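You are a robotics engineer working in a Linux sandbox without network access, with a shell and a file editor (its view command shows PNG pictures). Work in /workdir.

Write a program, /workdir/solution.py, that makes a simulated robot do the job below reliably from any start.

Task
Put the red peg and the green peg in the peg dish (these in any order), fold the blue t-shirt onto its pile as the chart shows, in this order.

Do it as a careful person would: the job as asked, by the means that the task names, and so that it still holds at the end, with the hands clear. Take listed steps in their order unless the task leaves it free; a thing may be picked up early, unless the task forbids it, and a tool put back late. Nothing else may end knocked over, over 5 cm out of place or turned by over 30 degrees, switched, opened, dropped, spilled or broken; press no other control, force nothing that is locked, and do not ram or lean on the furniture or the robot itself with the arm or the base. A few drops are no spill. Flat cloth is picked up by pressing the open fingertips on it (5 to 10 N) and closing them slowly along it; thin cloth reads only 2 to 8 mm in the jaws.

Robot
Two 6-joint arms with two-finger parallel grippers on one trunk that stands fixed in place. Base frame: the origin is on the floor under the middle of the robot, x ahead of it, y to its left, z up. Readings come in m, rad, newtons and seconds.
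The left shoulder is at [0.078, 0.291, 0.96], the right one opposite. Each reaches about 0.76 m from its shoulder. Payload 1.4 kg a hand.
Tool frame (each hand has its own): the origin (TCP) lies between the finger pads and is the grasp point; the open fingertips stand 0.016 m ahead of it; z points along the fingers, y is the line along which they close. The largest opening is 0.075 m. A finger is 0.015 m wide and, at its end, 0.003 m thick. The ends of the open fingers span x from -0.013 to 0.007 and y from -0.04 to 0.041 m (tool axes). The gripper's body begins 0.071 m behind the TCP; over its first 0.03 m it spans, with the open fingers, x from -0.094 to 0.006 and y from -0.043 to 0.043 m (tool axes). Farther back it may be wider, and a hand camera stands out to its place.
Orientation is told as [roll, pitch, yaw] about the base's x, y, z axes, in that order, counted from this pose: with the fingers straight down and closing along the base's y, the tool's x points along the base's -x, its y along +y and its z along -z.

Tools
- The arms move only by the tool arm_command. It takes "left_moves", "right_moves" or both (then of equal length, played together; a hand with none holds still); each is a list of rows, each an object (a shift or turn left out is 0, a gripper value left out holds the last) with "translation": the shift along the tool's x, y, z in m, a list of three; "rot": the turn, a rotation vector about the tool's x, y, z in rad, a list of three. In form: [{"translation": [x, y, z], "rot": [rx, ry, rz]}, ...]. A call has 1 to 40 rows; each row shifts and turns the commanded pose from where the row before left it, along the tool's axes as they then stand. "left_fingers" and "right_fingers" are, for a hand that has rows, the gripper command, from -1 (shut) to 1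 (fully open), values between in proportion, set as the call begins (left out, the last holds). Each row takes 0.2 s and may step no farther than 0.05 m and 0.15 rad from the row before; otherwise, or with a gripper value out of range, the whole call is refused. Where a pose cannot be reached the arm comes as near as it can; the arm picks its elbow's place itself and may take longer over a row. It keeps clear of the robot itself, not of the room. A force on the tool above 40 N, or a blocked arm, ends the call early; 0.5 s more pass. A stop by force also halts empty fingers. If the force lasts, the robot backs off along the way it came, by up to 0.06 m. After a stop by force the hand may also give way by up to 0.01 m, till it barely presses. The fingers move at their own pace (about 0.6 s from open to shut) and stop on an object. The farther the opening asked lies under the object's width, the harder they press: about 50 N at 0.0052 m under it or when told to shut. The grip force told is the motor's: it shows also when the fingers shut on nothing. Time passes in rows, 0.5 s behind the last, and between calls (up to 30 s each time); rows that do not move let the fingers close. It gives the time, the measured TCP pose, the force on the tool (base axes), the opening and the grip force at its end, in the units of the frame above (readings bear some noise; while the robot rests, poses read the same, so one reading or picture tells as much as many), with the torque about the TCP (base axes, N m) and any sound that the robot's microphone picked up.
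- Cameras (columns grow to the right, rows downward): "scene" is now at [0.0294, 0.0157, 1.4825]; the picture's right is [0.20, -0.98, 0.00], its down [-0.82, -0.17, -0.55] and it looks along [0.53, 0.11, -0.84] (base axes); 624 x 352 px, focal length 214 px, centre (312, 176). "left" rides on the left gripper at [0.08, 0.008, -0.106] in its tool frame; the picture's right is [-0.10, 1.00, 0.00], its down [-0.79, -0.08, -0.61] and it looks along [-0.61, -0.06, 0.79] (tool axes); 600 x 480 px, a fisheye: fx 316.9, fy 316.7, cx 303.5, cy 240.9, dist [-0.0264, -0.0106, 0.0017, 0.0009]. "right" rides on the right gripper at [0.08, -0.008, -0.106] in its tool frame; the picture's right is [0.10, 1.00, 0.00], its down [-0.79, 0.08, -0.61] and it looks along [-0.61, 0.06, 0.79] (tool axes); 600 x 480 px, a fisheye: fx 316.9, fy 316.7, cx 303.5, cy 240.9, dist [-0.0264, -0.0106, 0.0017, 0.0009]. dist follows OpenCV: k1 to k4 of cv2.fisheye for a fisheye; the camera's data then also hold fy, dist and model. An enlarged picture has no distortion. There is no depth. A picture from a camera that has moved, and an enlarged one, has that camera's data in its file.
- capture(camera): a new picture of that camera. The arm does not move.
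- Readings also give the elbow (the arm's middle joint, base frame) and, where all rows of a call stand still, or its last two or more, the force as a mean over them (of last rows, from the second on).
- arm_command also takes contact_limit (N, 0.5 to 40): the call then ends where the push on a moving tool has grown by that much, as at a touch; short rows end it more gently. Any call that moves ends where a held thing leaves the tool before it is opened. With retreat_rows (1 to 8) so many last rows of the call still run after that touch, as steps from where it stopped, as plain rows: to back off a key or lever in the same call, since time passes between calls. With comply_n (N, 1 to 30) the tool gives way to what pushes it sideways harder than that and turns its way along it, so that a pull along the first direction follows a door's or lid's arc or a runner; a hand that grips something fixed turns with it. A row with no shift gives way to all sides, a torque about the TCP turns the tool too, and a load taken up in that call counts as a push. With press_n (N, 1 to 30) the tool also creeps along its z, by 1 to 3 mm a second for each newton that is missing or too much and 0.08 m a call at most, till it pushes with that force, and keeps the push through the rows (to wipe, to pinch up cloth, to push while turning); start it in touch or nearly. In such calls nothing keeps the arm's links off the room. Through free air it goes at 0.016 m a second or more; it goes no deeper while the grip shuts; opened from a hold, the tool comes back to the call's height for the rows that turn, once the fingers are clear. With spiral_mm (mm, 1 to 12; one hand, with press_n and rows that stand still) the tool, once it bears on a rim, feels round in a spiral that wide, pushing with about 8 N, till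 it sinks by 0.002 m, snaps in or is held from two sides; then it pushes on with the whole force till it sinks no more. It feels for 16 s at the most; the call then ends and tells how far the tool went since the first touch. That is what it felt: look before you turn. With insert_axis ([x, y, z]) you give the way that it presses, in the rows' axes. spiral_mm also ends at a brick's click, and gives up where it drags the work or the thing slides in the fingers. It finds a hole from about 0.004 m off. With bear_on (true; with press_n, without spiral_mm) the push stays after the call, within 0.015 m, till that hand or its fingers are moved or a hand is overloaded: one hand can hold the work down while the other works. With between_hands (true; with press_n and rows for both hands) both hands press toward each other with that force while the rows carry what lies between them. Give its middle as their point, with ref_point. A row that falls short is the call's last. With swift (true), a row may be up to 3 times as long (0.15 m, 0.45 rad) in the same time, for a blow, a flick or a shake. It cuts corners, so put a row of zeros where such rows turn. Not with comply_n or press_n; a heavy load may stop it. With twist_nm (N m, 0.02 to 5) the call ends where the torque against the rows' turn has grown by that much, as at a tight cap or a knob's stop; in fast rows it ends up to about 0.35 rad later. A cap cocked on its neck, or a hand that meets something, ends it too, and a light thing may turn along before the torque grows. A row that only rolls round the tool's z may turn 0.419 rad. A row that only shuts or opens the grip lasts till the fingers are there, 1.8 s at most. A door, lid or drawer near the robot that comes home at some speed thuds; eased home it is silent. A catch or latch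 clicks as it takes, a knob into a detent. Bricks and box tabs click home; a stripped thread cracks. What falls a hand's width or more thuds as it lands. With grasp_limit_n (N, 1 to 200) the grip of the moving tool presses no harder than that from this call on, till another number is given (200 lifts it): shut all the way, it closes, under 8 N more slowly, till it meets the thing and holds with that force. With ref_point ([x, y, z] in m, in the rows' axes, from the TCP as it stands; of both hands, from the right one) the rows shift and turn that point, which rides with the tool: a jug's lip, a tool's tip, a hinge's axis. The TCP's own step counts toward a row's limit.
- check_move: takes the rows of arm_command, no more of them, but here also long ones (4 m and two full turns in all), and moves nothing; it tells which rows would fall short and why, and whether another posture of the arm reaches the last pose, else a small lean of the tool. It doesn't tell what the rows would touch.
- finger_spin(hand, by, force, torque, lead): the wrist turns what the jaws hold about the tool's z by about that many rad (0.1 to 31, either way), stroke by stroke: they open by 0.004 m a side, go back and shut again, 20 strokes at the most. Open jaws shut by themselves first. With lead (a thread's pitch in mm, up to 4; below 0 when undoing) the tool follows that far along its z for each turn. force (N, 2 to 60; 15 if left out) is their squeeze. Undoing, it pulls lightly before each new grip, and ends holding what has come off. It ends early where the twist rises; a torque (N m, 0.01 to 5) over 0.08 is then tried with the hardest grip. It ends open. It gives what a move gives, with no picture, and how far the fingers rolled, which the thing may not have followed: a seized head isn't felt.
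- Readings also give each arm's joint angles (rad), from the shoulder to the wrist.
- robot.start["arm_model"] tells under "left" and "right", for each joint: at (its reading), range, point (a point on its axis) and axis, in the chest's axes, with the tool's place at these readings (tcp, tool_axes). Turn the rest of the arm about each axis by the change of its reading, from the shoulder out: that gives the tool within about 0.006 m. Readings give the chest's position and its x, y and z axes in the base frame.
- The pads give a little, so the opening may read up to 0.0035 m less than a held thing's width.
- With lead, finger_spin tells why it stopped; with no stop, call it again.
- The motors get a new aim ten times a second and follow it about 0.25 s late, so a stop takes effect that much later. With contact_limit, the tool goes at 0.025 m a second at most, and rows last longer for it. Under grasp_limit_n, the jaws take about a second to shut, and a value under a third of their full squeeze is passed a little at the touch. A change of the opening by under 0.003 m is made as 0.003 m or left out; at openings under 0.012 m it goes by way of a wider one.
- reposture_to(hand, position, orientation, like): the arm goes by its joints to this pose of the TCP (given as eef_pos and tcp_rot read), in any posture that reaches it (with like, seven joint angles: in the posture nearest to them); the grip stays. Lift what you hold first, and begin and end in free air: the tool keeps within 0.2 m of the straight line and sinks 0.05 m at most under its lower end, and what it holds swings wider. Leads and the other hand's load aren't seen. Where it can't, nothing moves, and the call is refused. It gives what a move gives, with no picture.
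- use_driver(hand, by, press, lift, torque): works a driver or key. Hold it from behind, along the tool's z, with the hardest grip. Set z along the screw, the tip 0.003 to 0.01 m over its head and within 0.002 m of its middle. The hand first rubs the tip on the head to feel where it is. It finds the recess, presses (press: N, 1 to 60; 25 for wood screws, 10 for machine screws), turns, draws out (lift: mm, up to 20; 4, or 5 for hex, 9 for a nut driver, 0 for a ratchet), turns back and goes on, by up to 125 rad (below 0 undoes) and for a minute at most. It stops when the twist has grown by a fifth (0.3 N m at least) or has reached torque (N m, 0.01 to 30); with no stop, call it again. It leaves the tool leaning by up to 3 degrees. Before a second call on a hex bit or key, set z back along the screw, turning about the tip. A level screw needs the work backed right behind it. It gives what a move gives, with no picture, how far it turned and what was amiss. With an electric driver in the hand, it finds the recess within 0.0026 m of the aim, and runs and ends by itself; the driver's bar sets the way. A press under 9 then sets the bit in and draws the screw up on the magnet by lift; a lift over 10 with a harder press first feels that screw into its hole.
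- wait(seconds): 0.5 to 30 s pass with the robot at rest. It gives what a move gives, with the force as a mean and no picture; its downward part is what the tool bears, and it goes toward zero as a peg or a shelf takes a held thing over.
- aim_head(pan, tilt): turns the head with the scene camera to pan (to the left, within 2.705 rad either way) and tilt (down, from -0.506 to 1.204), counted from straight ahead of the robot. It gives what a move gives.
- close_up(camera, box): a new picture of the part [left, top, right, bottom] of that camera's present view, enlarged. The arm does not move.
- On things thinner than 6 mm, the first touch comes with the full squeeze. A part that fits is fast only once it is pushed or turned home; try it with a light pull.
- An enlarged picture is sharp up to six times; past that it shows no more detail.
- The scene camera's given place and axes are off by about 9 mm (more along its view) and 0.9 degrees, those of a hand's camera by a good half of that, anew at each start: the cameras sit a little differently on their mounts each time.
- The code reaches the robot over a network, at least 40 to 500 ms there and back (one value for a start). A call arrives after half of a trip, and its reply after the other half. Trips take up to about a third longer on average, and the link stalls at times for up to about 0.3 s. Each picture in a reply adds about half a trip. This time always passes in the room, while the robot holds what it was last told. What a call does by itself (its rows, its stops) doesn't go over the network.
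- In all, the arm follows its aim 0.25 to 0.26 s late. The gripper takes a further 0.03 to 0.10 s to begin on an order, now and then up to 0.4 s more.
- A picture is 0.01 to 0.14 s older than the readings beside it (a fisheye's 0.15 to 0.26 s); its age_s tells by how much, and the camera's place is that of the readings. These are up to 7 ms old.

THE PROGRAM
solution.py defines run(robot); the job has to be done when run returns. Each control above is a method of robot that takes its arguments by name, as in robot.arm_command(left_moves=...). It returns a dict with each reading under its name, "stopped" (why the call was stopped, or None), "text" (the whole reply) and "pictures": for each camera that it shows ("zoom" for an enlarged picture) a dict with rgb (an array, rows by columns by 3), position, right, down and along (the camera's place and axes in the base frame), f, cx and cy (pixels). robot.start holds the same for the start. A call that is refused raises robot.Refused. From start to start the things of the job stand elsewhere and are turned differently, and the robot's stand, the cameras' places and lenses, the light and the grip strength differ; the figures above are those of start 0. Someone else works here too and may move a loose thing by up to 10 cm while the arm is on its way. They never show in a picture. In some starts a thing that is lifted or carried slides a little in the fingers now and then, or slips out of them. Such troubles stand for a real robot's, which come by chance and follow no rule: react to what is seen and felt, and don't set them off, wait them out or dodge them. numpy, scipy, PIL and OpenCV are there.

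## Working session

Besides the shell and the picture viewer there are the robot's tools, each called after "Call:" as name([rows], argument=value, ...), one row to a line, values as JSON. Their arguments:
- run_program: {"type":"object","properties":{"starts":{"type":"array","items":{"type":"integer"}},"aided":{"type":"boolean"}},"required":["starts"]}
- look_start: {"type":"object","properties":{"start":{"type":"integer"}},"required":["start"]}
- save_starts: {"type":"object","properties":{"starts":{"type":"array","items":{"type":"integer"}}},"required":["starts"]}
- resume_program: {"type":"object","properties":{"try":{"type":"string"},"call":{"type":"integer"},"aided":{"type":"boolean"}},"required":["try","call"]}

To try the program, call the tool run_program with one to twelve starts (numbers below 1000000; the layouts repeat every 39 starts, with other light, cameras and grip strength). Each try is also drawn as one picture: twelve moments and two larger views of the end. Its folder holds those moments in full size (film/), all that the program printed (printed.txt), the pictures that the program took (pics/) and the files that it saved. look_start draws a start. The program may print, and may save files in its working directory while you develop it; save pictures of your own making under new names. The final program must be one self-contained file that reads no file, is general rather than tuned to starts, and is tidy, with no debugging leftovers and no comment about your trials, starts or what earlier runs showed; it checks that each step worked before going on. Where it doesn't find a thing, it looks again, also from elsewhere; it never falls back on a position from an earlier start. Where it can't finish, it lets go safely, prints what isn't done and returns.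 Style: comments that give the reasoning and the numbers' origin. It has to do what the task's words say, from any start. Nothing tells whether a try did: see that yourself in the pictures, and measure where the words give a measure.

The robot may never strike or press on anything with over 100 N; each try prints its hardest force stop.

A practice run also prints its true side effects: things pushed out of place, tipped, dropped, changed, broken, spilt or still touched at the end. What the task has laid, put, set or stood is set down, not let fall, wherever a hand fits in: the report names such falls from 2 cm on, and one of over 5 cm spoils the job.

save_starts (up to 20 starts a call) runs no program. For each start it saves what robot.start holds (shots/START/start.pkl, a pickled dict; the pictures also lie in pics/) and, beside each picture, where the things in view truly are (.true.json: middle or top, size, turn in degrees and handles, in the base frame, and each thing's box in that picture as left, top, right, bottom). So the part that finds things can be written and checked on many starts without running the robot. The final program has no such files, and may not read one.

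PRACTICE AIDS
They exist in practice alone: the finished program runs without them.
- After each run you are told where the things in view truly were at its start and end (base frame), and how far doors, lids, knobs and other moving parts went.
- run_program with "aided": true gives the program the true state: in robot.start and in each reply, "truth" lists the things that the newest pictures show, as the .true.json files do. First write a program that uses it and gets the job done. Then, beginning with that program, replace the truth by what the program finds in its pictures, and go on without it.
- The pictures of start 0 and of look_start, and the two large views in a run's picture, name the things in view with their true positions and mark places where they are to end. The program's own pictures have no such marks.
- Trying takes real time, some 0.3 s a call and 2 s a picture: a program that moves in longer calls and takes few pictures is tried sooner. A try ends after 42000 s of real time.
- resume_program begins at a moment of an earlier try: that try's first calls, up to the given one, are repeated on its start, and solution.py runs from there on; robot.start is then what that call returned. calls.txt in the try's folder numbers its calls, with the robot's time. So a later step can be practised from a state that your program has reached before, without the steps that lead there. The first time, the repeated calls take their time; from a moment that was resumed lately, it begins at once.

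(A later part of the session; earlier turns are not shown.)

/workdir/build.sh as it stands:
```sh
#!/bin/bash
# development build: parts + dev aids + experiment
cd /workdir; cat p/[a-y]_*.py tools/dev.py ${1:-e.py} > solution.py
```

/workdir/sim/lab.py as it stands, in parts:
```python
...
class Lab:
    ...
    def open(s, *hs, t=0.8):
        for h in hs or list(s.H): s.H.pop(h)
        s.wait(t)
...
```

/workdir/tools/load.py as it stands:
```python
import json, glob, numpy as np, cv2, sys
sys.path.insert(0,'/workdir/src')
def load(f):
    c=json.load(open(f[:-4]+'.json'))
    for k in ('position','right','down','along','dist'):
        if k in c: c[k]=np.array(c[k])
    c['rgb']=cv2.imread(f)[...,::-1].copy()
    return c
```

```bash
cd /workdir; cat p/g_cloth.py p/j_run.py
```

```text
# ---------------------------------------------------------------- handling cloth
PINCH_OPENING, PINCH_FORCE = 0.04, 6.0    # the ridge between the jaws is half the opening high
PINCH_TILT = 0.45                         # fingers that lean more slide over the cloth
PINCH_REACH = 0.565                       # from the waist, with that tilt
HOVER = 0.07                              # fingertips pass over any fold at this height
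# Front and back together read 0.003 to 0.0045 m in the jaws. Less is only one of them, by which the
# shirt would hang open and come down twisted; more is an edge that is tucked under.
BOTH_PLIES, TUCKED = 0.003, 0.0045


def within(cloth, tip, least=0.022):
    """The point nearest to a tip of the cloth at which both fingertips are on it."""
    inner = MAP_POINTS[grown(cloth, -0.014)]
    gaps = length(inner - tip)
    return inner[np.argmin(np.where(gaps > least, gaps, 1))]


def chord(cloth, point, direction):
    """The first and the last place at which a line through a point lies on the cloth."""
    line = point + np.arange(-0.5, 0.5, CELL / 2)[:, None] * direction
    line = line[sample(cloth.astype(float), line) > 0.5]
    if not len(line):
        raise Slip('the shirt does not lie as it should')
    return line[[0, -1]]


def seen_shift(body, hand, cloth, point, level):
    """How far the cloth round a point lies, in a hand's view, from where a map has it."""
    view, guess = body.hand_view(hand), body.offset(hand)
    near = CELL * np.stack(np.mgrid[-32:33, -32:33], -1)
    around = point + guess + CELL * np.stack(np.mgrid[-50:51, -50:51], -1)
    shape = sample(cloth.astype(float), point + near)
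    weight = np.exp(-(length(near) / 0.045) ** 2)
    blue = sample(cloth_map(view, level).astype(float), around)
    known = view.on_level(level, ~view.hidden, points=around)[0] & (sample(body.room.blocks['pile'][0], around - guess) > 0.02)
    misfit = sum(cv2.matchTemplate(a.astype(np.float32), b.astype(np.float32), cv2.TM_CCORR)
                 for a, b in ((known * blue, weight * (1 - shape)), (known * (1 - blue), weight * shape)))
    shifts = CELL * np.stack(np.mgrid[-18:19, -18:19], -1)
    misfit = misfit / weight.sum() + 20 * length(shifts) ** 2       # along a straight edge, stay
    note('shift', guess + shifts.reshape(-1, 2)[np.argmin(misfit)], 'misfit', misfit.min())  #dev
    return guess + shifts.reshape(-1, 2)[np.argmin(misfit)]


def reaches(body, hand, point, closing, slack):
    """Whether a hand can pinch there; a grip that tilts too much or is hemmed in costs more than 2."""
    return np.any(grips(body.room, hand, at_height(point + body.offset(hand), TABLE), closing, slack, PINCH_TILT)[0] < 2)


def hover(body, picks, level, spin):
    """Bring the open hands over their picks. Returns the joints with which they would touch them."""
    options = [(np.zeros(1), q[None]) for q in body.joints()]
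    for hand, (point, closing, slack) in picks.items():
        options[hand] = grips(body.room, hand, at_height(point + body.offset(hand), level - 0.003),
                              closing, slack, PINCH_TILT, spin)
    for wider in (0, 1.5 * MARGIN, 3 * MARGIN):
        if poses := best_pair(options, [HOVER * (hand in picks) for hand in BOTH], wider):
            with contextlib.suppress(Blocked):
                body.transit({hand: shifted(hand, poses[hand], HOVER * UP) for hand in picks}, opening=PINCH_OPENING)
                return poses
    raise Blocked('the cloth is out of reach')


def pinch(body, cloth, picks, level=TABLE + 0.003, force=PINCH_FORCE, spin=0.0, at_hem=None):
    """Pinch the cloth up at {hand: (point of a map, direction of the jaws' travel, slack of that)}.

    On the way down each hand's camera tells where that hand has its point, which is added to
    its offsets. A hand that has not got both plies tries again farther in, and so does the hand
    at_hem if it has got more. Returns the points of the map that the hands have come to.
    """
    poses, places, offsets, inward = hover(body, picks, level, spin), {}, {}, {}
    for hand, (point, _, _) in picks.items():
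        guess = body.offset(hand)
        body.offsets[hand].append(seen_shift(body, hand, cloth, point, level))
        # In some postures the hand stands askew, and one view alone is then up to 0.05 m off.
        trusted = 0.01 if len(body.offsets[hand]) > 4 else 0.04
        offsets[hand] = guess + np.clip(body.offsets[hand][-1] - guess, -trusted, trusted)
        tip, body.pinched[hand], _ = forward(hand, poses[hand])
        places[hand] = tip + at_height(offsets[hand] - guess, 0.0)
        inward[hand] = unit(np.sum(MAP_POINTS[cloth & (length(MAP_POINTS - point) < 0.06)] - point, 0))
        note('hover', hand, point, 'closing', np.degrees(bearing(body.pinched[hand][:, 1])), 'tilt', np.arccos(-body.pinched[hand][2, 2]))  #dev
    for again in range(3):
        if again:
            body.fingers(places, PINCH_OPENING)
            body.lead({hand: [body.tip(hand) + 0.02 * UP] for hand in places})
        body.press(places, force)
        body.fingers(places, 0.0)
        peek(body, places); note('reads' if not again else 'REPINCH', body.opening(LEFT), body.opening(RIGHT))  #dev
        places = {hand: place + at_height(0.016 * inward[hand], 0.0) for hand, place in places.items()
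                  if body.opening(hand) < BOTH_PLIES or hand == at_hem and body.opening(hand) > TUCKED}
        if not places:
            break
    check_hold(body, picks)
    return {hand: body.tip(hand)[:2] - offsets[hand] for hand in picks}


def holds(body, hand):
    """Shut jaws read nothing, and one fold of the shirt 0.002 m."""
    return 0.001 < body.opening(hand) < 0.025


def check_hold(body, hands):
    if not all(holds(body, hand) for hand in hands):
        raise Slip('the cloth is not in the fingers')


def finer(knots):
    """Four even steps from each row of a table to the next."""
    steps = np.linspace(0, len(knots) - 1, 4 * len(knots) - 3)[1:]
    return np.stack([np.interp(steps, np.arange(len(knots)), column) for column in knots.T], -1)


def carry(body, stops, speed=0.35, wrists=None):
    """Lead the held cloth through {hand: points}; the hands tilt as their reach requires.

    Two hands swing round their middle. They turn with the line between them, unless wrists
    tells for each hand and stop its spin about the upright and the vector by which it leans, in rad.
    """
    hands = sorted(stops)
    knots = np.stack([np.vstack([body.tip(hand), stops[hand]]) for hand in hands], 1)
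    middle, half = knots.mean(1), knots[:, 0] - knots.mean(1)
    values = np.c_[middle, length(half[:, :2]), np.unwrap(bearing(half)), half[:, 2]]
    steps = finer(values)
    half = at_height(steps[:, 3:4] * heading(steps[:, 4]), steps[:, 5])
    axes = {}
    for hand in hands:
        turns = np.c_[steps[:, 4] - values[0, 4], np.zeros((len(steps), 2))] if wrists is None else finer(np.vstack([np.zeros(3), wrists[hand]]))
        axes[hand] = np.array([leaned(turned(body.pinched[hand], turn[0]), turn[1:]) for turn in turns])
        body.pinched[hand] = turned(body.pinched[hand], turns[-1, 0])
    body.lead({hand: steps[:, :3] + sign * half for hand, sign in zip(hands, (1, -1))},
              0.012 if wrists is None else 0.04, axes, speed=speed)
    check_hold(body, hands)


def withdraw(body, hands, wipes=None):
    """Open the fingers, draw them off the ridge along their own line, and park the hands.

    Or else they wipe across the ridge by a vector, so that the rear finger lays it flat.
    """
    hands = [hand for hand in hands if not body.parked(hand)]
    if not hands:
        return
    body.fingers(hands, 0.03)
    tracks = {hand: body.tip(hand) + (np.outer([0.01, 0.03, 0.055], unit(0.3 * UP - body.pose(hand)[1][:, 2])) if wipes is None else
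                                      at_height(np.outer([0.3, 0.6, 0.9, 1, 1], wipes[hand]), [0, 0, 0, 0.01, 0.05]))
              for hand in hands}
    body.lead(tracks, 0.05, speed=0.2 if wipes is None else 0.14)
    peek(body, hands)  #dev
    body.park(hands)


def spread_of(body):
    return length(body.tip(LEFT) - body.tip(RIGHT))


def abreast(middle, way, spread):
    """Places of the two hands, some way apart, that go side by side along a way toward the robot."""
    return {hand: middle - SIDE[hand] * spread / 2 * across(way) for hand in BOTH}


def lift(body, places, height):
    """Lift the shirt clear of the table, and bring the hands to {hand: place} at a height."""
    clear = max(TABLE + 0.18, *(body.tip(hand)[2] for hand in places))
    carry(body, {hand: [at_height(body.tip(hand), clear), at_height(place, TABLE + height)]
                 for hand, place in places.items()}, speed=0.4)


def lay(body, ends, way, hung, laid, lowest=0.018, first=()):
    """Lay some length of the hanging shirt down while the hands go along a way to {hand: place}.

    The face that looks along the way goes down. The hands run ahead of the cloth at first, so
    that it leaves the table at 60 degrees and is drawn out flat. Each stop, also of those that
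    come first, is a distance from the end and a height.
    """
    stops = [*first, (laid, hung + 0.01), (laid - 0.025, hung - 0.03), (0.23 * laid, hung - 0.49 * laid), (0.0, lowest)]
    carry(body, {hand: [at_height(end - back * way, TABLE + height) for back, height in stops]
                 for hand, end in ends.items()}, speed=0.3)


# ---------------------------------------------------------------- the job
def run(robot):
    body, stage, left_to_do = Body(robot), None, ['the pegs into the dish', 'the shirt onto its pile']
    try:
        table = Table(body)
        put_pegs(body, table)
        del left_to_do[0]
        stage = Stage(body, table)
        fold_shirt(body, stage)
        del left_to_do[0]
    except (Trouble, robot.Refused) as trouble:
        print(f'Not done: {" and ".join(left_to_do)}, since {trouble}.')
        note(_tb.format_exc())  #dev
    try:
        if stage:
            put_down(body, stage)
            stage.restore()
        body.park()
    except (Trouble, robot.Refused) as trouble:
        print(f'Not done: tidying up, since {trouble}.')
        note(_tb.format_exc())  #dev
    note('ALL DONE', left_to_do); slabs(body)  #dev
```

```bash
cd /workdir; cat p/i_fold.py; cat p/a_head.py
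```

```text
# ---------------------------------------------------------------- folding the shirt
INSET = 0.017           # pinches lie this far inside an edge, so that both fingertips are on the cloth
BENDS = 0.048           # the bend at a fold and that under the fingers take up this much of a flap
HEM_SHORT = -0.006


def fold_over(body, ways, thickness, lean, turning):
    """Carry what the hands hold over an arc, by {hand: vector}, onto cloth of some thickness.

    The ridge in the fingers stays upright while the flap turns over, so the edge ends curled back.
    To keep that curl plain and open, the fingers lean back, and the turning hands take on the
    mirror image of their grips.
    """
    arc = np.array([[0.08, 0, 0.4], [0.24, 0, 0.8], [0.5, 0, 1], [0.77, 0.3, 0.9], [0.96, 0.7, 0.45], [1, 1, 0]])
    stops = {hand: at_height(body.tip(hand)[:2] + arc[:, :1] * way,
                             TABLE + 0.005 + arc[:, 1:] @ [thickness, np.clip(0.35 * length(way), 0.04, 0.11)])
             for hand, way in ways.items()}
    spins = [2 * wrap(bearing(ways[hand]) - bearing(body.pinched[hand][:, 1]), np.pi) * (hand in turning) for hand in BOTH]
    carry(body, stops, 0.2, [np.c_[np.minimum(np.arange(1, 7) / 4.6, 1) * spin, np.outer(lean * arc[:, 0], unit(ways[LEFT]))]
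                             for spin in np.clip(spins, -1.3, 1.3)])
    look(body, 'folded'); peek(body, BOTH)  #dev


def fold_far_side(body, stage):
    """Fold the far side in by its hem corner and its sleeve, as far out on that as the hand reaches."""
    lie = Lie(stage.shirt(), stage)
    if not lie.neat:
        raise Slip('the shirt does not lie flat')
    sleeve_hand = 1 - lie.hem_hand
    corner = chord(lie.cloth, lie.at(0.12, 0.2), lie.up)[0] + 0.028 * lie.up
    corner = chord(lie.cloth, corner, lie.out)[1] - INSET * lie.out
    spots = [lie.at(out, up) for out, up in np.linspace([0.245, 0.305], [0.18, 0.32], 8)]
    spots = [within(lie.cloth, spot, 0.02 * (k == 0)) for k, spot in enumerate(spots)]
    picks = [(spot, bearing(lie.out) + 0.6 * SIDE[sleeve_hand], 0.5) for spot in spots]
    sleeve = next((pick for pick in picks if reaches(body, sleeve_hand, *pick)), picks[-1])
    points = pinch(body, lie.cloth, {lie.hem_hand: (corner, bearing(lie.out), 0.4), sleeve_hand: sleeve})
    # Soft folds bulge, most at the shoulder, so they are made tight. A flap of less than 0.078 m springs open,
    # and a wider near side calls for a wider far one, to keep the collar in the middle.
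    widths = {lie.hem_hand: np.clip((corner - lie.fold) @ lie.inward + INSET - 0.078, 0.158, 0.172),
              sleeve_hand: FOLDED_WIDTH - 0.02 + np.clip(0.6 * (lie.shoulder - FOLD + 0.005), -0.008, 0.012)}
    note('far fold: widths', widths, 'points', {hand: (point - lie.fold) @ lie.inward for hand, point in points.items()})  #dev
    fold_over(body, {hand: (BENDS - 2 * ((point - lie.fold) @ lie.inward - widths[hand])) * lie.inward
                     for hand, point in points.items()}, 0.018, 0.85, BOTH)
    withdraw(body, BOTH)
    return lie


def lower_corners(cloth, up, inset=INSET):
    """Picks at the two corners of the end opposite to up, the one nearer to the robot first,
    each with the side on which it lies; then the way up, the width and the length."""
    middle, up, wide, long = box_of(cloth, up)
    aside = across(up) * np.sign(across(up) @ middle)
    sides = chord(cloth, middle - (long / 2 - 0.035) * up, aside)
    sides += np.outer([1, -1], aside) * np.clip((length(sides[1] - sides[0]) - 0.14) / 2, 0.01, inset)      # two hands need 0.14 m
    corners = [chord(cloth, side, up)[0] + inset * up for side in sides]
    note('box', middle, np.degrees(bearing(up)), 'size', wide, long, 'fill', area(cloth) / wide / long, 'widths', np.array([length(np.diff(chord(cloth, middle + a * long * up, aside), axis=0))[0] for a in (-0.42, -0.2, 0, 0.2, 0.38)]))  #dev
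    return corners, np.sign(across(up) @ aside) * np.array([-1, 1]), middle, up, wide, long


def fold_hem_up(body, stage, lie):
    """Fold the hem of the strip up to the shoulders; the hand that has to reach across takes the near corner."""
    cloth = stage.shirt(0.008)
    corners, sides, middle, up, wide, long = lower_corners(cloth, lie.up)
    if abs(wide - FOLDED_WIDTH) > TOLERANCE or abs(long - SHIRT_LENGTH) > 2 * TOLERANCE:
        raise Slip('the sides are not folded in neatly')
    hands = (1 - lie.hem_hand, lie.hem_hand)
    points = pinch(body, cloth, {hand: (corner, bearing(up) - 0.6 * side, 0.4) for hand, corner, side in zip(hands, corners, sides)},
                   TABLE + 0.006)
    fold_over(body, {hand: (2 * (middle - points[hand]) @ up - HEM_SHORT - BENDS) * up + 0.004 * side * across(up)
                     for hand, side in zip(hands, sides)}, 0.022, 0.0, [lie.hem_hand])
    withdraw(body, BOTH, [0.06 * up] * 2)
    return up


def folded(stage, up):
    """Map, middle and way to the collar of the folded shirt, if it has the chart's size."""
    cloth = stage.shirt(0.012)
    middle, up, wide, long = box_of(cloth, up)
    note('package', middle, np.degrees(bearing(up)), 'size', wide, long, 'fill', area(cloth) / wide / long)  #dev
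    # The head also sees the near side of the layers, which adds some 0.008 m.
    if np.max(np.abs(np.array([wide - FOLDED_WIDTH, long - FOLDED_LENGTH]) - 0.008)) > TOLERANCE:
        raise Slip('the shirt is not folded to size')
    return cloth, middle, up


def turn_round(body, stage, up):
    """Slide the folded shirt round till its collar points at the robot and both hands reach its fold.

    It goes to the left as far as it can, up to 0.11 m, which leaves room for the pile beside it.
    """
    goals = stage.middle + np.stack(np.mgrid[-0.1:0.1:0.005, -0.2:0.2:0.005], -1).reshape(-1, 2)
    tips = placed(np.array([[0.1, 0.07], [0.1, -0.07]]), goals, np.full(len(goals), bearing(stage.out)))
    goal = goals[np.argmin(0.2 * length(goals - [0.39, 0.11]) + beyond(0.1 - sample(stage.table.depth, goals))
                           + beyond(0.165 - sample(distance_to(stage.table.chart), goals))
                           + beyond(length(tips - WAIST[:, :2]) - PINCH_REACH).sum(-1))]
    for _ in range(2):
        _, middle, up = folded(stage, up)
        if length(middle - goal) < 0.025 and up @ stage.out < -0.985:
            return
        draw(body, (middle, bearing(-up)), (goal, bearing(stage.out)), TABLE + 0.008, 8.0)
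        up = -stage.out


def fetch_pile(stage, package):
    """Draw the pile to where both hands reach over it, as near to its own place as can be.

    Nearer to the robot than 0.39 m, no hand would get behind it to push it back.
    """
    pile, free = stage.pile, np.minimum(distance_to(package | stage.dish.map), stage.table.depth + 0.04)

    def cost(middle, angle):
        gap = sample(free, placed(pile.border[::4], middle, angle)).min(-1)
        tips = placed(np.outer(SIDE, [0, 0.075]) + [0.09, 0], middle, angle)
        return (0.05 * pile.from_home(middle, angle) + 0.3 * beyond(np.abs(wrap(angle - bearing(stage.out))) - 0.2)
                + 2 * beyond(0.04 - gap) + 2 * beyond(0.39 - middle[..., 0])
                + 0.6 * beyond(length(tips - WAIST[:, :2]) - PINCH_REACH).sum(-1)
                + beyond(0.13 - sample(distance_to(stage.table.chart), tips)).sum(-1))

    pile.beside = package
    pile.locate()
    pile.drag(cost)
    pile.beside = np.zeros(MAP_SHAPE, bool)


def put_on_pile(body, stage):
    """Hang the folded shirt up by its fold and lay it on the pile from the collar on, which turns it over."""
    pile, cloth = stage.pile, folded(stage, -stage.out)[0]
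    fetch_pile(stage, cloth)
    corners, sides, middle, up, _, long = lower_corners(cloth, -stage.out, 0.015)
    # The outer fingers come down beside the fold, so that the jaws take all its layers.
    points = pinch(body, cloth, {hand: (corners[np.argmin(sides * SIDE[hand])] - 0.007 * up, bearing(up), 0.12)
                                 for hand in BOTH}, TABLE + 0.012, 8.0, spin=0.8)
    collar, hung = heading(pile.angle), long - 0.02
    note('hung', hung, 'spread', spread_of(body), 'points', points); look(body, 'pinched')  #dev
    # Each stop is a way toward the collar, a height, and the lean of the fingers. The collar comes
    # down just beyond the pile and is drawn up onto it, so that it cannot roll under.
    rise = np.array([[0.008, TABLE + 0.06, 0.1], [0.04, TABLE + 0.16, 0.3], [0.07, PILE_TOP + hung + 0.04, 0.5]])
    fall = np.array([[0.245, hung + 0.04, 0.6], [0.245, hung - 0.025, 0.6], [0.19, hung - 0.055, 0.6],
                     [0.125, 0.1, 0.7], [0.075, 0.05, 0.8], [0.035, 0.02, 0.8], [0.0, 0.012, 0.8]])
    stops = {}
    for hand, point in points.items():
        aside = (middle - point) @ across(up) + 0.005 * SIDE[hand]          # parting the hands keeps the fold taut
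        end = pile.middle + body.offset(hand) + aside * across(collar) - (long / 2 - 0.014) * collar
        stops[hand] = np.vstack([at_height(body.tip(hand)[:2] + rise[:, :1] * up - 0.004 * SIDE[hand] * across(up), rise[:, 1]),
                                 at_height(end + fall[:, :1] * collar, PILE_TOP + fall[:, 1])])
    wrists = np.vstack([np.c_[np.zeros(len(rise)), rise[:, 2:] * up],
                        np.c_[np.full(len(fall), wrap(pile.angle - bearing(-up))), -fall[:, 2:] * collar]])
    with body.room.touching('pile'):
        # In two moves, between which it stops swinging.
        carry(body, {hand: stop[:4] for hand, stop in stops.items()}, 0.22, [wrists[:4]] * 2)
        body.pinched = [leaned(axes, wrists[3, 1:]) for axes in body.pinched]
        look(body, 'package'); peek(body, BOTH)  #dev
        carry(body, {hand: stop[4:] for hand, stop in stops.items()}, 0.2, [wrists[4:] - wrists[3]] * 2)
        look(body, 'package'); note('ends', stops[LEFT][-1], stops[RIGHT][-1])  #dev
        withdraw(body, BOTH)
    pile.top = PILE_TOP + 0.025
    body.room.put('pile', pile.map, pile.top)
    slabs(body); on_pile(body, pile)  #dev


def on_pile(body, pile):
    """Whether the shirt lies on the pile with its print up, the same way round, and within its edges."""
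    view = body.scene(pile.middle + 0.19 * heading(np.arange(8) * np.pi / 4))
    tell(body, 'ONPILE')  #dev
    cloth = cloth_map(view, PILE_TOP) & grown(pile.map, 0.08)
    middle, up, wide, long = box_of(cloth, heading(pile.angle))
    suns = [(sun - pile.middle, wrap(angle - pile.angle)) for sun, angle in find_prints(view, pile.top)]
    note('on pile: pile', pile.middle, np.degrees(pile.angle), 'box', middle - pile.middle, np.degrees(wrap(bearing(up) - pile.angle)), wide, long, 'fill', area(cloth) / wide / long, 'suns', suns)  #dev
    return True


def with_retry(step, body, stage, *more):
    """Each step first checks how the shirt lies, so one that slipped can simply be begun again."""
    for last in (False, True):
        try:
            return step(body, stage, *more)
        except Slip as slip:
            note('SLIP', slip)  #dev
            put_down(body, stage)
            if last:
                raise


def fold_shirt(body, stage):
    while body.reading['t'] < PATIENCE:
        stage.clear()
        spread_out(body, stage)
        with contextlib.suppress(Slip):
            lie = with_retry(fold_far_side, body, stage)
            up = with_retry(fold_hem_up, body, stage, lie)
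            turn_round(body, stage, up)
            return with_retry(put_on_pile, body, stage)
    raise Trouble('the shirt is not folded')


"""Put two pegs in their dish, then fold a crumpled t-shirt onto its pile."""
import contextlib
import itertools

import cv2
import numpy as np
from scipy import ndimage
from scipy.spatial.transform import Rotation

TABLE = 0.74                       # height of the table top, m
UP = np.array([0.0, 0.0, 1.0])
HANDS = ('left', 'right')
LEFT, RIGHT = 0, 1


class Trouble(Exception):
    """A step that cannot be done."""


class Slip(Trouble):
    """A step that went wrong, and is worth another try."""


class Blocked(Slip):
    """A pose that the arms did not get to."""


def length(v):
    return np.sqrt(np.einsum('...i,...i', v, v))


def unit(v):
    return v / (length(v)[..., None] + 1e-12)


def heading(angle):
    return np.stack([np.cos(angle), np.sin(angle)], -1)


def bearing(v):
    return np.arctan2(v[..., 1], v[..., 0])


def across(v):
    """The level vector v turned a quarter to the left."""
    return np.stack([-v[..., 1], v[..., 0]], -1)


def beyond(values):
    return np.maximum(values, 0)


def wrap(angle, period=2 * np.pi):
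    return (angle + period / 2) % period - period / 2


def at_height(xy, z):
    xy = np.asarray(xy)[..., :2]
    return np.concatenate([xy, np.broadcast_to(z, xy.shape[:-1])[..., None]], -1)
```

```bash
cd /workdir; sed -i "1s/END = [0-9]*/END = $(( $(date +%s) + 10000 ))/" e.py; ./build.sh; python -c "import ast;ast.parse(open('solution.py').read())"; head -1 e.py; cp -r p /tmp/p_041; grep -n "CAP" tools/dev.py
```

```text
END = 1798585290; PEEK, CAP = False, (END - _T0) / 60 - 15
5:_T0 = _time.time(); CAP = 55; import os as _os, re as _re; START = int(_re.findall(r'\d+', _os.getcwd())[-1])
12:            if _time.time() - _T0 > CAP * 60: raise TimeoutError('dev cap')
```

Call:
run_program(starts=[160,163,164,167,171,175,176,180,181,186,192,193], aided=true)

```text
start 160: the program ran to its end; ended at 449 s after 257 calls; force stops 0; side effects: none; picture: runs/041_start160/film.png
truly, at the start (base frame, m): peg middle [0.376, 0.173, 0.748], turned 27.0 degrees; peg dish top [0.446, 0.405, 0.744], turned -170.0 degrees; peg middle [0.345, -0.433, 0.748], turned 60.0 degrees; blue t-shirt middle [0.47, -0.047, 0.766], its own corners (two of the hem, then the upper outer ends) [[0.489, -0.051, 0.741], [0.447, 0.001, 0.741], [0.42, 0.034, 0.745], [0.546, -0.11, 0.741]], the middle of its top edge [0.453, 0.067, 0.741], 24% lying open; peg dish middle [0.446, 0.405, 0.755], turned -170.0 degrees; folded blue t-shirt middle [0.541, -0.366, 0.771], turned -101.0 degrees; folded blue t-shirt middle [0.549, -0.379, 0.75], turned -104.0 degrees
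truly, at the end (base frame, m): peg middle [0.422, 0.4, 0.752], turned 94.0 degrees; peg dish top [0.446, 0.405, 0.744], turned -170.0 degrees; peg middle [0.468, 0.406, 0.752], turned 92.0 degrees; blue t-shirt middle [0.573, -0.384, 0.795], its own corners (two of the hem, then the upper outer ends) [[0.66, -0.299, 0.787], [0.63, -0.461, 0.785], [0.642, -0.351, 0.792], [0.608, -0.384, 0.786]], the middle of its top edge [0.692, -0.409, 0.773], 30% lying open; peg dish middle [0.446, 0.405, 0.755], turned -170.0 degrees

start 163: the program ran to its end; ended at 370 s after 237 calls; force stops 0; side effects: gw tee is still touched; picture: runs/041_start163/film.png
truly, at the start (base frame, m): peg middle [0.386, 0.133, 0.748], turned 121.0 degrees; peg dish top [0.458, 0.348, 0.744], turned 75.0 degrees; peg middle [0.396, -0.266, 0.748], turned -115.0 degrees; blue t-shirt middle [0.566, -0.113, 0.766], its own corners (two of the hem, then the upper outer ends) [[0.584, -0.12, 0.741], [0.551, -0.062, 0.741], [0.529, -0.026, 0.745], [0.631, -0.188, 0.741]], the middle of its top edge [0.568, 0.002, 0.741], 24% lying open; peg dish middle [0.458, 0.348, 0.755], turned 75.0 degrees
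truly, at the end (base frame, m): peg middle [0.452, 0.328, 0.752], turned 170.0 degrees; peg dish top [0.458, 0.349, 0.744], turned 74.0 degrees; peg middle [0.455, 0.371, 0.752], turned 171.0 degrees; blue t-shirt middle [0.367, 0.029, 0.766], its own corners (two of the hem, then the upper outer ends) [[0.429, 0.179, 0.746], [0.384, -0.095, 0.742], [0.439, -0.07, 0.745], [0.379, 0.211, 0.829]], the middle of its top edge [0.426, -0.015, 0.742], 29% lying open; peg dish middle [0.458, 0.349, 0.755], turned 74.0 degrees; folded blue t-shirt middle [0.562, -0.386, 0.771], turned -96.0 degrees; folded blue t-shirt middle [0.571, -0.4, 0.75], turned -99.0 degrees

start 164: the program ran to its end; ended at 407 s after 297 calls; force stops 0; side effects: gw tee pile was pushed out of place; gw tee is still touched; picture: runs/041_start164/film.png
truly, at the start (base frame, m): peg middle [0.364, 0.373, 0.748], turned -116.0 degrees; peg dish top [0.251, 0.532, 0.744], turned -97.0 degrees; peg middle [0.243, -0.265, 0.748], turned -115.0 degrees; blue t-shirt middle [0.454, 0.163, 0.766], its own corners (two of the hem, then the upper outer ends) [[0.472, 0.156, 0.741], [0.438, 0.214, 0.741], [0.416, 0.25, 0.745], [0.521, 0.09, 0.741]], the middle of its top edge [0.453, 0.278, 0.741], 24% lying open; folded blue t-shirt middle [0.417, -0.224, 0.771], turned -77.0 degrees; folded blue t-shirt middle [0.431, -0.223, 0.75], turned -80.0 degrees; peg dish middle [0.251, 0.532, 0.755], turned -97.0 degrees
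truly, at the end (base frame, m): peg middle [0.245, 0.502, 0.752], turned 176.0 degrees; peg dish top [0.251, 0.53, 0.744], turned -97.0 degrees; peg middle [0.25, 0.547, 0.752], turned 177.0 degrees; blue t-shirt middle [0.307, 0.092, 0.757], its own corners (two of the hem, then the upper outer ends) [[0.322, -0.164, 0.757], [0.384, 0.019, 0.746], [0.321, 0.328, 0.788], [0.425, -0.007, 0.754]], the middle of its top edge [0.382, 0.21, 0.743], 43% lying open; peg dish middle [0.251, 0.53, 0.755], turned -97.0 degrees; folded blue t-shirt middle [0.42, -0.382, 0.771], turned -78.0 degrees; folded blue t-shirt middle [0.433, -0.378, 0.75], turned -81.0 degrees; folding chart middle [0.788, 0.088, 0.873], turned -111.0 degrees

start 167: the program ran to its end; ended at 427 s after 263 calls; force stops 0; side effects: none; picture: runs/041_start167/film.png
truly, at the start (base frame, m): peg middle [0.34, 0.313, 0.748], turned -107.0 degrees; peg dish top [0.359, 0.468, 0.744], turned 2.0 degrees; peg middle [0.233, -0.201, 0.748], turned -107.0 degrees; blue t-shirt middle [0.459, 0.087, 0.766], its own corners (two of the hem, then the upper outer ends) [[0.474, 0.076, 0.741], [0.459, 0.141, 0.741], [0.45, 0.182, 0.745], [0.499, -0.003, 0.741]], the middle of its top edge [0.494, 0.197, 0.741], 24% lying open; folded blue t-shirt middle [0.411, -0.154, 0.771], turned -73.0 degrees; folded blue t-shirt middle [0.424, -0.153, 0.75], turned -76.0 degrees; peg dish middle [0.359, 0.468, 0.755], turned 2.0 degrees
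truly, at the end (base frame, m): peg middle [0.359, 0.488, 0.752], turned 177.0 degrees; peg dish top [0.359, 0.469, 0.744], turned 2.0 degrees; peg middle [0.353, 0.447, 0.752], turned -176.0 degrees; blue t-shirt middle [0.411, -0.143, 0.787], its own corners (two of the hem, then the upper outer ends) [[0.447, -0.07, 0.742], [0.503, -0.244, 0.771], [0.522, -0.156, 0.754], [0.384, -0.114, 0.786]], the middle of its top edge [0.51, -0.092, 0.764], 34% lying open; peg dish middle [0.359, 0.469, 0.755], turned 2.0 degrees; folded blue t-shirt middle [0.39, -0.177, 0.771], turned -77.0 degrees

start 171: the program ran to its end; ended at 384 s after 251 calls; force stops 0; side effects: gw tee is still touched; picture: runs/041_start171/film.png
truly, at the start (base frame, m): peg middle [0.38, 0.216, 0.748], turned 78.0 degrees; peg dish top [0.48, 0.33, 0.744], turned -90.0 degrees; peg middle [0.373, -0.228, 0.748], turned -67.0 degrees; blue t-shirt middle [0.389, -0.046, 0.766], its own corners (two of the hem, then the upper outer ends) [[0.408, -0.049, 0.741], [0.364, 0.002, 0.741], [0.336, 0.033, 0.745], [0.467, -0.106, 0.741]], the middle of its top edge [0.368, 0.068, 0.741], 24% lying open; peg dish middle [0.48, 0.33, 0.755], turned -90.0 degrees; folded blue t-shirt middle [0.461, -0.394, 0.771], turned -88.0 degrees
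truly, at the end (base frame, m): peg middle [0.482, 0.353, 0.752], turned 178.0 degrees; peg dish top [0.48, 0.33, 0.744], turned -90.0 degrees; peg middle [0.477, 0.318, 0.752], turned -6.0 degrees; blue t-shirt middle [0.545, -0.006, 1.076], its own corners (two of the hem, then the upper outer ends) [[0.574, -0.176, 0.89], [0.551, 0.142, 0.862], [0.543, 0.195, 1.221], [0.544, -0.201, 1.239]], the middle of its top edge [0.587, -0.005, 1.096], 18% lying open

start 175: the program ran to its end; ended at 284 s after 190 calls; force stops 0; side effects: gw tee pile was pushed out of place; picture: runs/041_start175/film.png
truly, at the start (base frame, m): peg middle [0.386, 0.204, 0.748], turned 125.0 degrees; peg dish top [0.48, 0.33, 0.744], turned -90.0 degrees; peg middle [0.357, -0.207, 0.748], turned -14.0 degrees; blue t-shirt middle [0.456, 0.001, 0.766], its own corners (two of the hem, then the upper outer ends) [[0.471, -0.011, 0.741], [0.458, 0.055, 0.741], [0.45, 0.096, 0.745], [0.494, -0.09, 0.741]], the middle of its top edge [0.495, 0.11, 0.741], 24% lying open; peg dish middle [0.48, 0.33, 0.755], turned -90.0 degrees
truly, at the end (base frame, m): peg middle [0.478, 0.356, 0.752], turned -180.0 degrees; peg dish top [0.48, 0.33, 0.744], turned -90.0 degrees; peg middle [0.469, 0.316, 0.752], turned 3.0 degrees; blue t-shirt middle [0.395, -0.134, 0.797], its own corners (two of the hem, then the upper outer ends) [[0.497, -0.048, 0.782], [0.445, -0.198, 0.789], [0.467, -0.09, 0.806], [0.404, -0.17, 0.794]], the middle of its top edge [0.507, -0.137, 0.783], 27% lying open; folded blue t-shirt middle [0.411, -0.131, 0.771], turned -97.0 degrees; folded blue t-shirt middle [0.42, -0.147, 0.75], turned -100.0 degrees; peg dish middle [0.48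, 0.33, 0.755], turned -90.0 degrees; folding chart middle [0.828, -0.042, 0.873], turned -106.0 degrees
Not done: tidying up, since there is no free way for the arms.

start 176: the program ran to its end; ended at 408 s after 244 calls; force stops 0; side effects: gw tee is still touched; picture: runs/041_start176/film.png
truly, at the start (base frame, m): peg middle [0.34, 0.169, 0.748], turned 128.0 degrees; peg dish top [0.357, 0.332, 0.744], turned 127.0 degrees; peg middle [0.367, -0.409, 0.748], turned -99.0 degrees; blue t-shirt middle [0.457, -0.08, 0.766], its own corners (two of the hem, then the upper outer ends) [[0.473, -0.091, 0.741], [0.453, -0.027, 0.741], [0.44, 0.013, 0.745], [0.505, -0.167, 0.741]], the middle of its top edge [0.483, 0.032, 0.741], 24% lying open; peg dish middle [0.357, 0.332, 0.755], turned 127.0 degrees; folded blue t-shirt middle [0.532, -0.43, 0.771], turned -90.0 degrees
truly, at the end (base frame, m): peg middle [0.322, 0.343, 0.752], turned 129.0 degrees; peg dish top [0.34, 0.356, 0.744], turned 126.0 degrees; peg middle [0.354, 0.367, 0.752], turned -54.0 degrees; blue t-shirt middle [0.327, 0.095, 0.757], its own corners (two of the hem, then the upper outer ends) [[0.302, -0.162, 0.742], [0.432, 0.058, 0.759], [0.269, 0.344, 0.815], [0.499, -0.022, 0.741]], the middle of its top edge [0.419, 0.221, 0.742], 54% lying open; peg dish middle [0.34, 0.356, 0.755], turned 126.0 degrees; folded blue t-shirt middle [0.532, -0.43, 0.771], turned -90.0 degrees; folded blue t-shirt middle [0.543, -0.439, 0.75], turned -93.0 degrees

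start 180: the program ran to its end; ended at 420 s after 279 calls; force stops 0; side effects: gw tee pile was pushed out of place; picture: runs/041_start180/film.png
truly, at the start (base frame, m): peg middle [0.464, 0.415, 0.748], turned 28.0 degrees; peg dish top [0.53, 0.53, 0.744], turned -90.0 degrees; peg middle [0.356, 0.13, 0.748], turned -98.0 degrees; blue t-shirt middle [0.56, 0.167, 0.766], its own corners (two of the hem, then the upper outer ends) [[0.575, 0.155, 0.741], [0.563, 0.221, 0.741], [0.554, 0.262, 0.745], [0.597, 0.076, 0.741]], the middle of its top edge [0.599, 0.276, 0.741], 24% lying open; peg dish middle [0.53, 0.53, 0.755], turned -90.0 degrees; folded blue t-shirt middle [0.559, -0.23, 0.771], turned -108.0 degrees; folded blue t-shirt middle [0.565, -0.239, 0.75], turned -111.0 degrees
truly, at the end (base frame, m): blue t-shirt middle [0.401, -0.028, 0.745], its own corners (two of the hem, then the upper outer ends) [[0.573, -0.193, 0.759], [0.297, -0.132, 0.76], [0.286, 0.006, 0.658], [0.557, 0.102, 0.746]], the middle of its top edge [0.363, 0.154, 0.742], 65% lying open; folded blue t-shirt middle [0.545, -0.397, 0.771], turned -106.0 degrees; folded blue t-shirt middle [0.552, -0.407, 0.75], turned -109.0 degrees; peg dish middle [0.53, 0.529, 0.755], turned -90.0 degrees

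start 181: the program ran to its end; ended at 313 s after 220 calls; force stops 0; side effects: none; picture: runs/041_start181/film.png
truly, at the start (base frame, m): peg middle [0.303, 0.389, 0.748], turned -30.0 degrees; peg dish top [0.43, 0.43, 0.744], turned -90.0 degrees; peg middle [0.252, -0.04, 0.748], turned 113.0 degrees; blue t-shirt middle [0.444, 0.131, 0.766], its own corners (two of the hem, then the upper outer ends) [[0.461, 0.121, 0.741], [0.437, 0.184, 0.741], [0.422, 0.223, 0.745], [0.497, 0.047, 0.741]], the middle of its top edge [0.464, 0.244, 0.741], 24% lying open; peg dish middle [0.43, 0.43, 0.755], turned -90.0 degrees; folded blue t-shirt middle [0.479, -0.333, 0.771], turned -83.0 degrees
truly, at the end (base frame, m): peg middle [0.427, 0.412, 0.752], turned 5.0 degrees; peg dish top [0.429, 0.435, 0.744], turned -90.0 degrees; peg middle [0.42, 0.455, 0.752], turned -174.0 degrees; blue t-shirt middle [0.456, -0.351, 0.795], its own corners (two of the hem, then the upper outer ends) [[0.519, -0.273, 0.789], [0.533, -0.399, 0.783], [0.517, -0.298, 0.803], [0.479, -0.367, 0.786]], the middle of its top edge [0.576, -0.333, 0.779], 29% lying open; peg dish middle [0.429, 0.435, 0.755], turned -90.0 degrees; folded blue t-shirt middle [0.455, -0.347, 0.771], turned -82.0 degrees; folded blue t-shirt middle [0.468, -0.344, 0.75], turned -83.0 degrees

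start 186: the program ran to its end; ended at 406 s after 215 calls; force stops 1, the hardest at 40 N; side effects: gw peg dish was pushed out of place; gw tee is still touched; picture: runs/041_start186/film.png
truly, at the start (base frame, m): peg middle [0.35, 0.026, 0.748], turned 12.0 degrees; peg dish top [0.415, 0.263, 0.744], turned -99.0 degrees; peg middle [0.384, -0.15, 0.748], turned 47.0 degrees; blue t-shirt middle [0.513, -0.035, 0.766], its own corners (two of the hem, then the upper outer ends) [[0.531, -0.042, 0.741], [0.497, 0.016, 0.741], [0.475, 0.052, 0.745], [0.579, -0.109, 0.741]], the middle of its top edge [0.513, 0.08, 0.741], 24% lying open; peg dish middle [0.415, 0.263, 0.755], turned -99.0 degrees; folded blue t-shirt middle [0.533, -0.399, 0.771], turned -90.0 degrees; folded blue t-shirt middle [0.543, -0.407, 0.75], turned -93.0 degrees
truly, at the end (base frame, m): peg middle [0.417, 0.337, 0.752], turned -9.0 degrees; peg dish top [0.431, 0.356, 0.744], turned -100.0 degrees; peg middle [0.426, 0.372, 0.752], turned -19.0 degrees; blue t-shirt middle [0.413, -0.054, 0.741], its own corners (two of the hem, then the upper outer ends) [[0.553, -0.183, 0.758], [0.314, -0.187, 0.746], [0.274, 0.018, 0.64], [0.634, 0.058, 0.742]], the middle of its top edge [0.399, 0.141, 0.745], 74% lying open; folded blue t-shirt middle [0.533, -0.399, 0.771], turned -90.0 degrees; folded blue t-shirt middle [0.543, -0.407, 0.75], turned -93.0 degrees; folding chart middle [0.837, -0.115, 0.873], turned -80.0 degrees

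start 192: the program ran to its end; ended at 500 s after 294 calls; force stops 0; side effects: gw peg dish was pushed out of place; gw tee pile was pushed out of place; gw tee is still touched; picture: runs/041_start192/film.png
truly, at the start (base frame, m): peg middle [0.442, 0.107, 0.748], turned 168.0 degrees; peg dish top [0.48, 0.23, 0.744], turned -90.0 degrees; peg middle [0.333, -0.322, 0.748], turned -77.0 degrees; blue t-shirt middle [0.414, -0.158, 0.766], its own corners (two of the hem, then the upper outer ends) [[0.431, -0.164, 0.741], [0.396, -0.107, 0.741], [0.374, -0.072, 0.745], [0.481, -0.23, 0.741]], the middle of its top edge [0.411, -0.043, 0.741], 24% lying open; peg dish middle [0.48, 0.23, 0.755], turned -90.0 degrees; folded blue t-shirt middle [0.414, -0.547, 0.771], turned -116.0 degrees; folded blue t-shirt middle [0.418, -0.553, 0.75], turned -119.0 degrees
truly, at the end (base frame, m): peg middle [0.47, 0.368, 0.752], turned -176.0 degrees; peg dish top [0.476, 0.348, 0.744], turned -88.0 degrees; peg middle [0.47, 0.326, 0.752], turned 13.0 degrees; blue t-shirt middle [0.521, -0.167, 0.935], its own corners (two of the hem, then the upper outer ends) [[0.506, -0.08, 0.855], [0.514, -0.213, 0.861], [0.515, -0.105, 0.874], [0.531, -0.202, 0.924]], the middle of its top edge [0.532, -0.146, 0.806], 9% lying open; folded blue t-shirt middle [0.394, -0.198, 0.771], turned -86.0 degrees; folded blue t-shirt middle [0.408, -0.204, 0.75], turned -88.0 degrees; folding chart middle [0.86, -0.288, 0.873], turned -80.0 degrees

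start 193: the program ran to its end; ended at 391 s after 242 calls; force stops 0; side effects: gw tee is still touched; picture: runs/041_start193/film.png
truly, at the start (base frame, m): peg middle [0.302, 0.229, 0.748], turned -150.0 degrees; peg dish top [0.43, 0.38, 0.744], turned -90.0 degrees; peg middle [0.357, -0.149, 0.748], turned -32.0 degrees; blue t-shirt middle [0.447, 0.0, 0.766], its own corners (two of the hem, then the upper outer ends) [[0.465, -0.005, 0.741], [0.425, 0.049, 0.741], [0.4, 0.082, 0.745], [0.52, -0.066, 0.741]], the middle of its top edge [0.434, 0.114, 0.741], 24% lying open; peg dish middle [0.43, 0.38, 0.755], turned -90.0 degrees; folded blue t-shirt middle [0.414, -0.383, 0.771], turned -102.0 degrees
truly, at the end (base frame, m): peg middle [0.424, 0.36, 0.752], turned 178.0 degrees; peg dish top [0.43, 0.38, 0.744], turned -90.0 degrees; peg middle [0.425, 0.4, 0.752], turned -3.0 degrees; blue t-shirt middle [0.628, -0.039, 0.995], its own corners (two of the hem, then the upper outer ends) [[0.638, -0.165, 1.109], [0.61, -0.184, 0.896], [0.642, 0.022, 0.772], [0.653, 0.059, 0.985]], the middle of its top edge [0.635, 0.155, 0.998], 18% lying open; folding chart middle [0.767, -0.022, 0.873], turned -108.0 degrees; folded blue t-shirt middle [0.414, -0.383, 0.771], turned -102.0 degrees
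```

```bash
cd /workdir; cp -r runs/041_* keep/; python /tmp/flow.py keep/041_start*
```

```text
160 stage@73 (-,16) re(-,26) re(-,29) (35,26) CUFF (26,42) re(22,38) re(35,38) END 
   182[side a102 c38 DOWN 160,65] (42,35) 
   204[side a90 c37 UP 64,71] (38,35) 
   226[side a100 c39 DOWN 98,77] (38,51) re(38,48) re(38,48) 
   261[side a101 c40 UP 71,77] (35,38) 
   282[side a105 c41 DOWN 90,77 *] 
   282[side a105 c41 DOWN 90,77 *] (32,38) FAR BOX (42,45) BOX (58,16) re(58,38) on pile: pil on pile: pil end 447.4
163 stage@64 (41,-) (38,46) DIAG (29,41) re(35,41) END 
   146[side a88 c36 DOWN 39,136] (43,20) re(43,26) re(43,23) 
   178[mess a73 c37 UP 64,-13] (-,32) (49,32) SWAP (38,29) DIAG (35,46) DIAG !the cloth is out of reach! (-,46) (43,41) DIAG !the cloth is out of reach! (-,38) (35,35) SWAP (32,35) DIAG end 370.2
164 stage@58 (50,-) (48,34) CUFF (28,24) re(30,20) re(30,20) END 
   148[side a99 c36 UP 163,74] (32,44) 
   167[mess a81 c34 DOWN 82,65] (36,-) (32,36) SWAP (28,36) CUFF (30,22) re(30,32) END 
   251[side a115 c36 UP 155,146] (36,24) re(36,42) 
   275[mess a89 c34 DOWN 166,9] (40,-) (36,36) SWAP (34,36) CUFF (34,28) re(34,22) re(34,32) END 
   365[mess a109 c35 UP 164,139] (36,-) (34,30) SWAP (34,28) re(34,40) end 407.3
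167 stage@77 (-,24) re(-,30) (48,27) CUFF (33,39) END 
   177[side a114 c38 DOWN 151,96] (39,42) 
   198[side a96 c39 UP 72,62] (39,33) 
   220[side a96 c40 DOWN 60,75] (36,27) re(33,36) 
   247[side a93 c39 UP 65,50] (36,39) 
   268[side a92 c40 DOWN 81,72 *] 
   268[side a92 c40 DOWN 81,71 *] (33,36) FAR BOX (45,24) re(39,51) BOX (21,0) re(63,21) re(63,15) on pile: pil on pile: pil end 426.0
171 stage@66 (-,51) (37,40) CUFF (20,29) re(24,39) re(34,39) END 
   143[mess a98 c34 DOWN 123,96] (44,-) (40,41) SWAP (39,37) CUFF (32,32) END 
   229[side a122 c38 UP 161,159] (39,24) re(39,26) re(39,23) 
   262[mess a98 c32 DOWN 208,30] (26,-) re(32,-) (30,48) SWAP (29,41) DIAG (37,37) DIAG (33,36) DIAG (39,33) end 384.1
175 stage@63 (-,44) (36,36) CUFF (34,36) END 
   130[side a124 c38 DOWN 156,155] (42,36) 
   150[side a95 c38 UP 77,76] (38,57) re(36,40) 
   175[side a106 c40 DOWN 79,86 *] 
   175[side a106 c40 DOWN 79,86 *] (34,29) re(34,38) FAR BOX (48,40) BOX (48,46) on pile: pil end 284.3
176 stage@74 (-,49) (65,49) DIAG (49,34) DIAG (38,30) DIAG (38,30) CUFF (30,23) re(30,30) END 
   247[side a119 c36 UP 174,95] (38,34) 
   269[mess a94 c35 DOWN 77,89] (34,-) (34,34) SWAP (34,30) CUFF (34,27) re(34,27) re(34,23) END 
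   373[mess a116 c35 UP 195,105] (46,-) (34,42) SWAP end 407.7
180 stage@57 (44,-) (39,43) DIAG (26,31) re(24,31) re(26,31) END 
   168[side a102 c38 DOWN 129,90] (49,60) re(44,41) 
   193[side a82 c36 UP 47,48] (44,27) re(44,44) 
   219[mess a88 c40 DOWN 102,70] (36,-) (29,36) DIAG (34,27) DIAG (32,51) DIAG (41,37) END 
   323[mess a100 c39 DOWN 73,169] (36,-) (32,36) DIAG (39,32) CUFF (26,37) re(26,37) re(24,36) END 
   415[side a99 c39 DOWN 115,92] end 418.9
181 stage@41 (40,-) (38,27) re(38,25) re(38,25) DIAG (34,23) DIAG (32,36) CUFF (36,34) END 
   169[side a122 c40 DOWN 130,137] (32,32) 
   188[side a95 c39 UP 60,81] (36,32) 
   206[side a104 c40 DOWN 96,77 *] 
   206[side a104 c40 DOWN 96,77 *] (38,27) re(38,34) FAR BOX (38,44) BOX (48,42) on pile: pil on pile: pil end 311.7
186 stage@55 (47,-) (43,40) DIAG (32,40) END 
   149[side a106 c38 DOWN 76,154] (40,32) 
   174[side a92 c40 UP 32,62] (32,29) re(32,22) re(32,22) 
   212[mess a62 c28 UP 60,-117] (-,29) re(-,32) (32,29) DIAG (32,29) re(32,40) END 
   301[mess a101 c34 DOWN 189,26] (40,-) (36,40) DIAG (32,32) CUFF (40,29) re(40,40) END end 405.7
192 stage@68 (-,40) (40,37) CUFF (22,43) re(32,37) END 
   159[side a109 c36 DOWN 181,57] (42,42) 
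   182[side a96 c36 UP 126,61] (32,56) re(32,53) re(32,40) 
   216[side a88 c38 DOWN 89,69] (37,48) re(37,43) 
   245[side a85 c37 UP 62,64] (36,-) (33,65) SWAP (33,32) CUFF (25,36) re(29,36) re(40,36) END 
   349[side a97 c36 DOWN 179,50] (40,43) 
   371[side a100 c39 UP 113,85] (36,34) 
   393[side a101 c41 DOWN 78,75 *] 
   393[side a101 c41 DOWN 79,75 *] (30,36) FAR BOX (33,30) BOX (51,58) end 499.3
193 stage@49 (-,38) (26,35) re(29,35) re(32,35) SWAP (23,35) re(38,35) CUFF (32,32) END 
   159[side a117 c36 DOWN 157,139] (41,43) 
   180[side a90 c37 UP 82,67] (38,32) 
   202[side a99 c41 DOWN 74,93 *] 
   202[side a99 c41 DOWN 74,93 *] (46,35) FAR BOX (61,43) (-,67) (55,61) DIAG (38,38) DIAG (70,38) DIAG (43,35) DIAG (46,26) END 
   380[side a123 c37 DOWN 162,142] (32,43) end 391.1
```

```bash
cd /workdir; python tools/turns.py view/a.png 'hung2|laid|lie' keep/041_start163 keep/041_start164 keep/041_start171 keep/041_start176 keep/041_start186 keep/041_start180; cat tools/turns.py; cat tools/pick.py
```

```text
90
# turns.py out dirs... : each lie (with fit) and the hang that follows
import sys,re,glob,types,cv2,numpy as np
sys.path.insert(0,'/workdir/tools'); import prog
from load import load
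G=globals(); prog.use(G,'h'); N=[]
def note(*a): N.append(a)
def items(d):
    L=open(d+'/log.txt').read().split('\n'); files=sorted(glob.glob(d+'/pics/*zoom.png')); k=-1; out=[]; t=0
    for i,l in enumerate(L):
        m=re.match(r' *\d+ t=([\d.]+)',l)
        if m: t=float(m.group(1))
        if re.match(r' *\d+ t=.* close_up',l):
            k+=1; nx=[]
            for m in L[i+1:]:
                if re.match(r' *\d+ t=',m): break
                nx.append(m.strip('# '))
            tag=next((m.split()[1] for m in nx if m.startswith('TRUE')),'box'); more=' '.join(m for m in nx if not m.startswith(('TRUE','lead','transit','pair','lag')))
            if tag=='hung': tag='hung' if 'ROUND' in more else 'hung2'; more=L[i-1].strip('# ')
            if tag=='seen': tag='lie' if 'lie:' in more else 'strip' if 'box' in more else 'pick'
            hov=[]
            for m in L[i+1:]:
                if 'close_up' in m: break
                if 'hover' in m: hov.append([float(x) for x in re.search(r'\[(.*?)\]',m).group(1).split()])
            if k<len(files): out.append(dict(f=files[k],tag=tag,more=more,t=t,hov=hov,true=next((m for m in nx if m.startswith('TRUE')),'')))
    return out
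def top(it,W=224,H=190,s=380):
    v=View(load(it['f'])); r,c=np.mgrid[:H,:W]; P=np.stack([0.2+(H-r)/s,(W/2-c)/s],-1)
    px=v.pixels(at_height(P,TABLE+0.003)).astype(np.float32); im=cv2.remap(v.rgb[...,::-1].copy(),px,None,cv2.INTER_AREA)
    g=im.astype(np.float32); m=(im[...,0].astype(int)-im[...,2]>25)
    if m.any(): lo,hi=np.percentile(g[...,0][m],[1,99]); g[m]=(g[m]*np.clip((g[...,0][m]-lo*0.6)/(hi-lo*0.6),0,1)[:,None]/np.maximum(g[...,0][m],1)[:,None]*255)
    im=np.clip(g,0,255).astype(np.uint8)
    for h in it['hov']: cv2.drawMarker(im,(int(W/2-h[1]*s),int(H-(h[0]-0.2)*s)),(0,0,255),1,7,2)
    return im
if __name__=='__main__':
  tiles=[]; flt=sys.argv[2]
  for d in sys.argv[3:]:
    last=-9
    for it in items(d):
        if not re.fullmatch(flt,it['tag']): continue
        if it['tag']=='lie':
            if it['t']==last or float(re.search(r'area (\S+)',it['more']).group(1))<0.045: continue
            last=it['t']
        if it['tag'] in('lie','pick','strip'): im=top(it)
        else: im=cv2.resize(cv2.imread(it['f'])[:,104:520],(224,190),interpolation=cv2.INTER_AREA)
        t=f"{d.split('start')[-1]}:{it['t']:.0f} "+(' '.join(it['more'].split()[2:5])[:18] if it['tag']=='lie' else it['tag'])
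        for c,w in (((0,0,0),3),((0,255,255),1)): cv2.putText(im,t,(2,11),0,0.38,c,w)
        tiles.append(im)
  while len(tiles)%6: tiles.append(0*tiles[0])
  cv2.imwrite(sys.argv[1],np.vstack([np.hstack(tiles[k:k+6]) for k in range(0,len(tiles),6)])); print(len(tiles))
# pick.py out scale start:t0:t1:tags ... : chosen moments, larger
import sys,re; sys.path.insert(0,'/workdir/tools')
from turns import *
import glob
W,H=336,285; tiles=[]
for a in sys.argv[3:]:
    s,t0,t1,flt=a.split(':'); d=sorted(glob.glob(f'/workdir/keep/*start{s}'))[-1]; last=None
    for it in items(d):
        if float(t0)<=it['t']<=float(t1) and re.fullmatch(flt,it['tag']) and (it['t'],it['tag'])!=last:
            last=(it['t'],it['tag'])
            if it['tag'] in('lie','pick','strip'):
                im=top(it,W,H,570)
                m=re.search(r"own_corners': (\[\[.*?\]\])",it['true'])
                for k,c in enumerate(eval(m.group(1)) if m else []): cv2.circle(im,(int(W/2-c[1]*570),int(H-(c[0]-0.2)*570)),4,(0,255,0) if k<2 else (255,0,255),2)
            else: im=cv2.resize(cv2.imread(it['f'])[:,104:520],(W,H),interpolation=cv2.INTER_AREA)
            for c,w in (((0,0,0),3),((0,255,255),1)): cv2.putText(im,f"{s}:{it['t']:.0f} {it['tag']}",(2,14),0,0.5,c,w)
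            tiles.append(im)
sc=float(sys.argv[2]); sheet_=prog.sheet; sheet_(tiles,int(1350/W/sc),sys.argv[1],sc); print(len(tiles))
```

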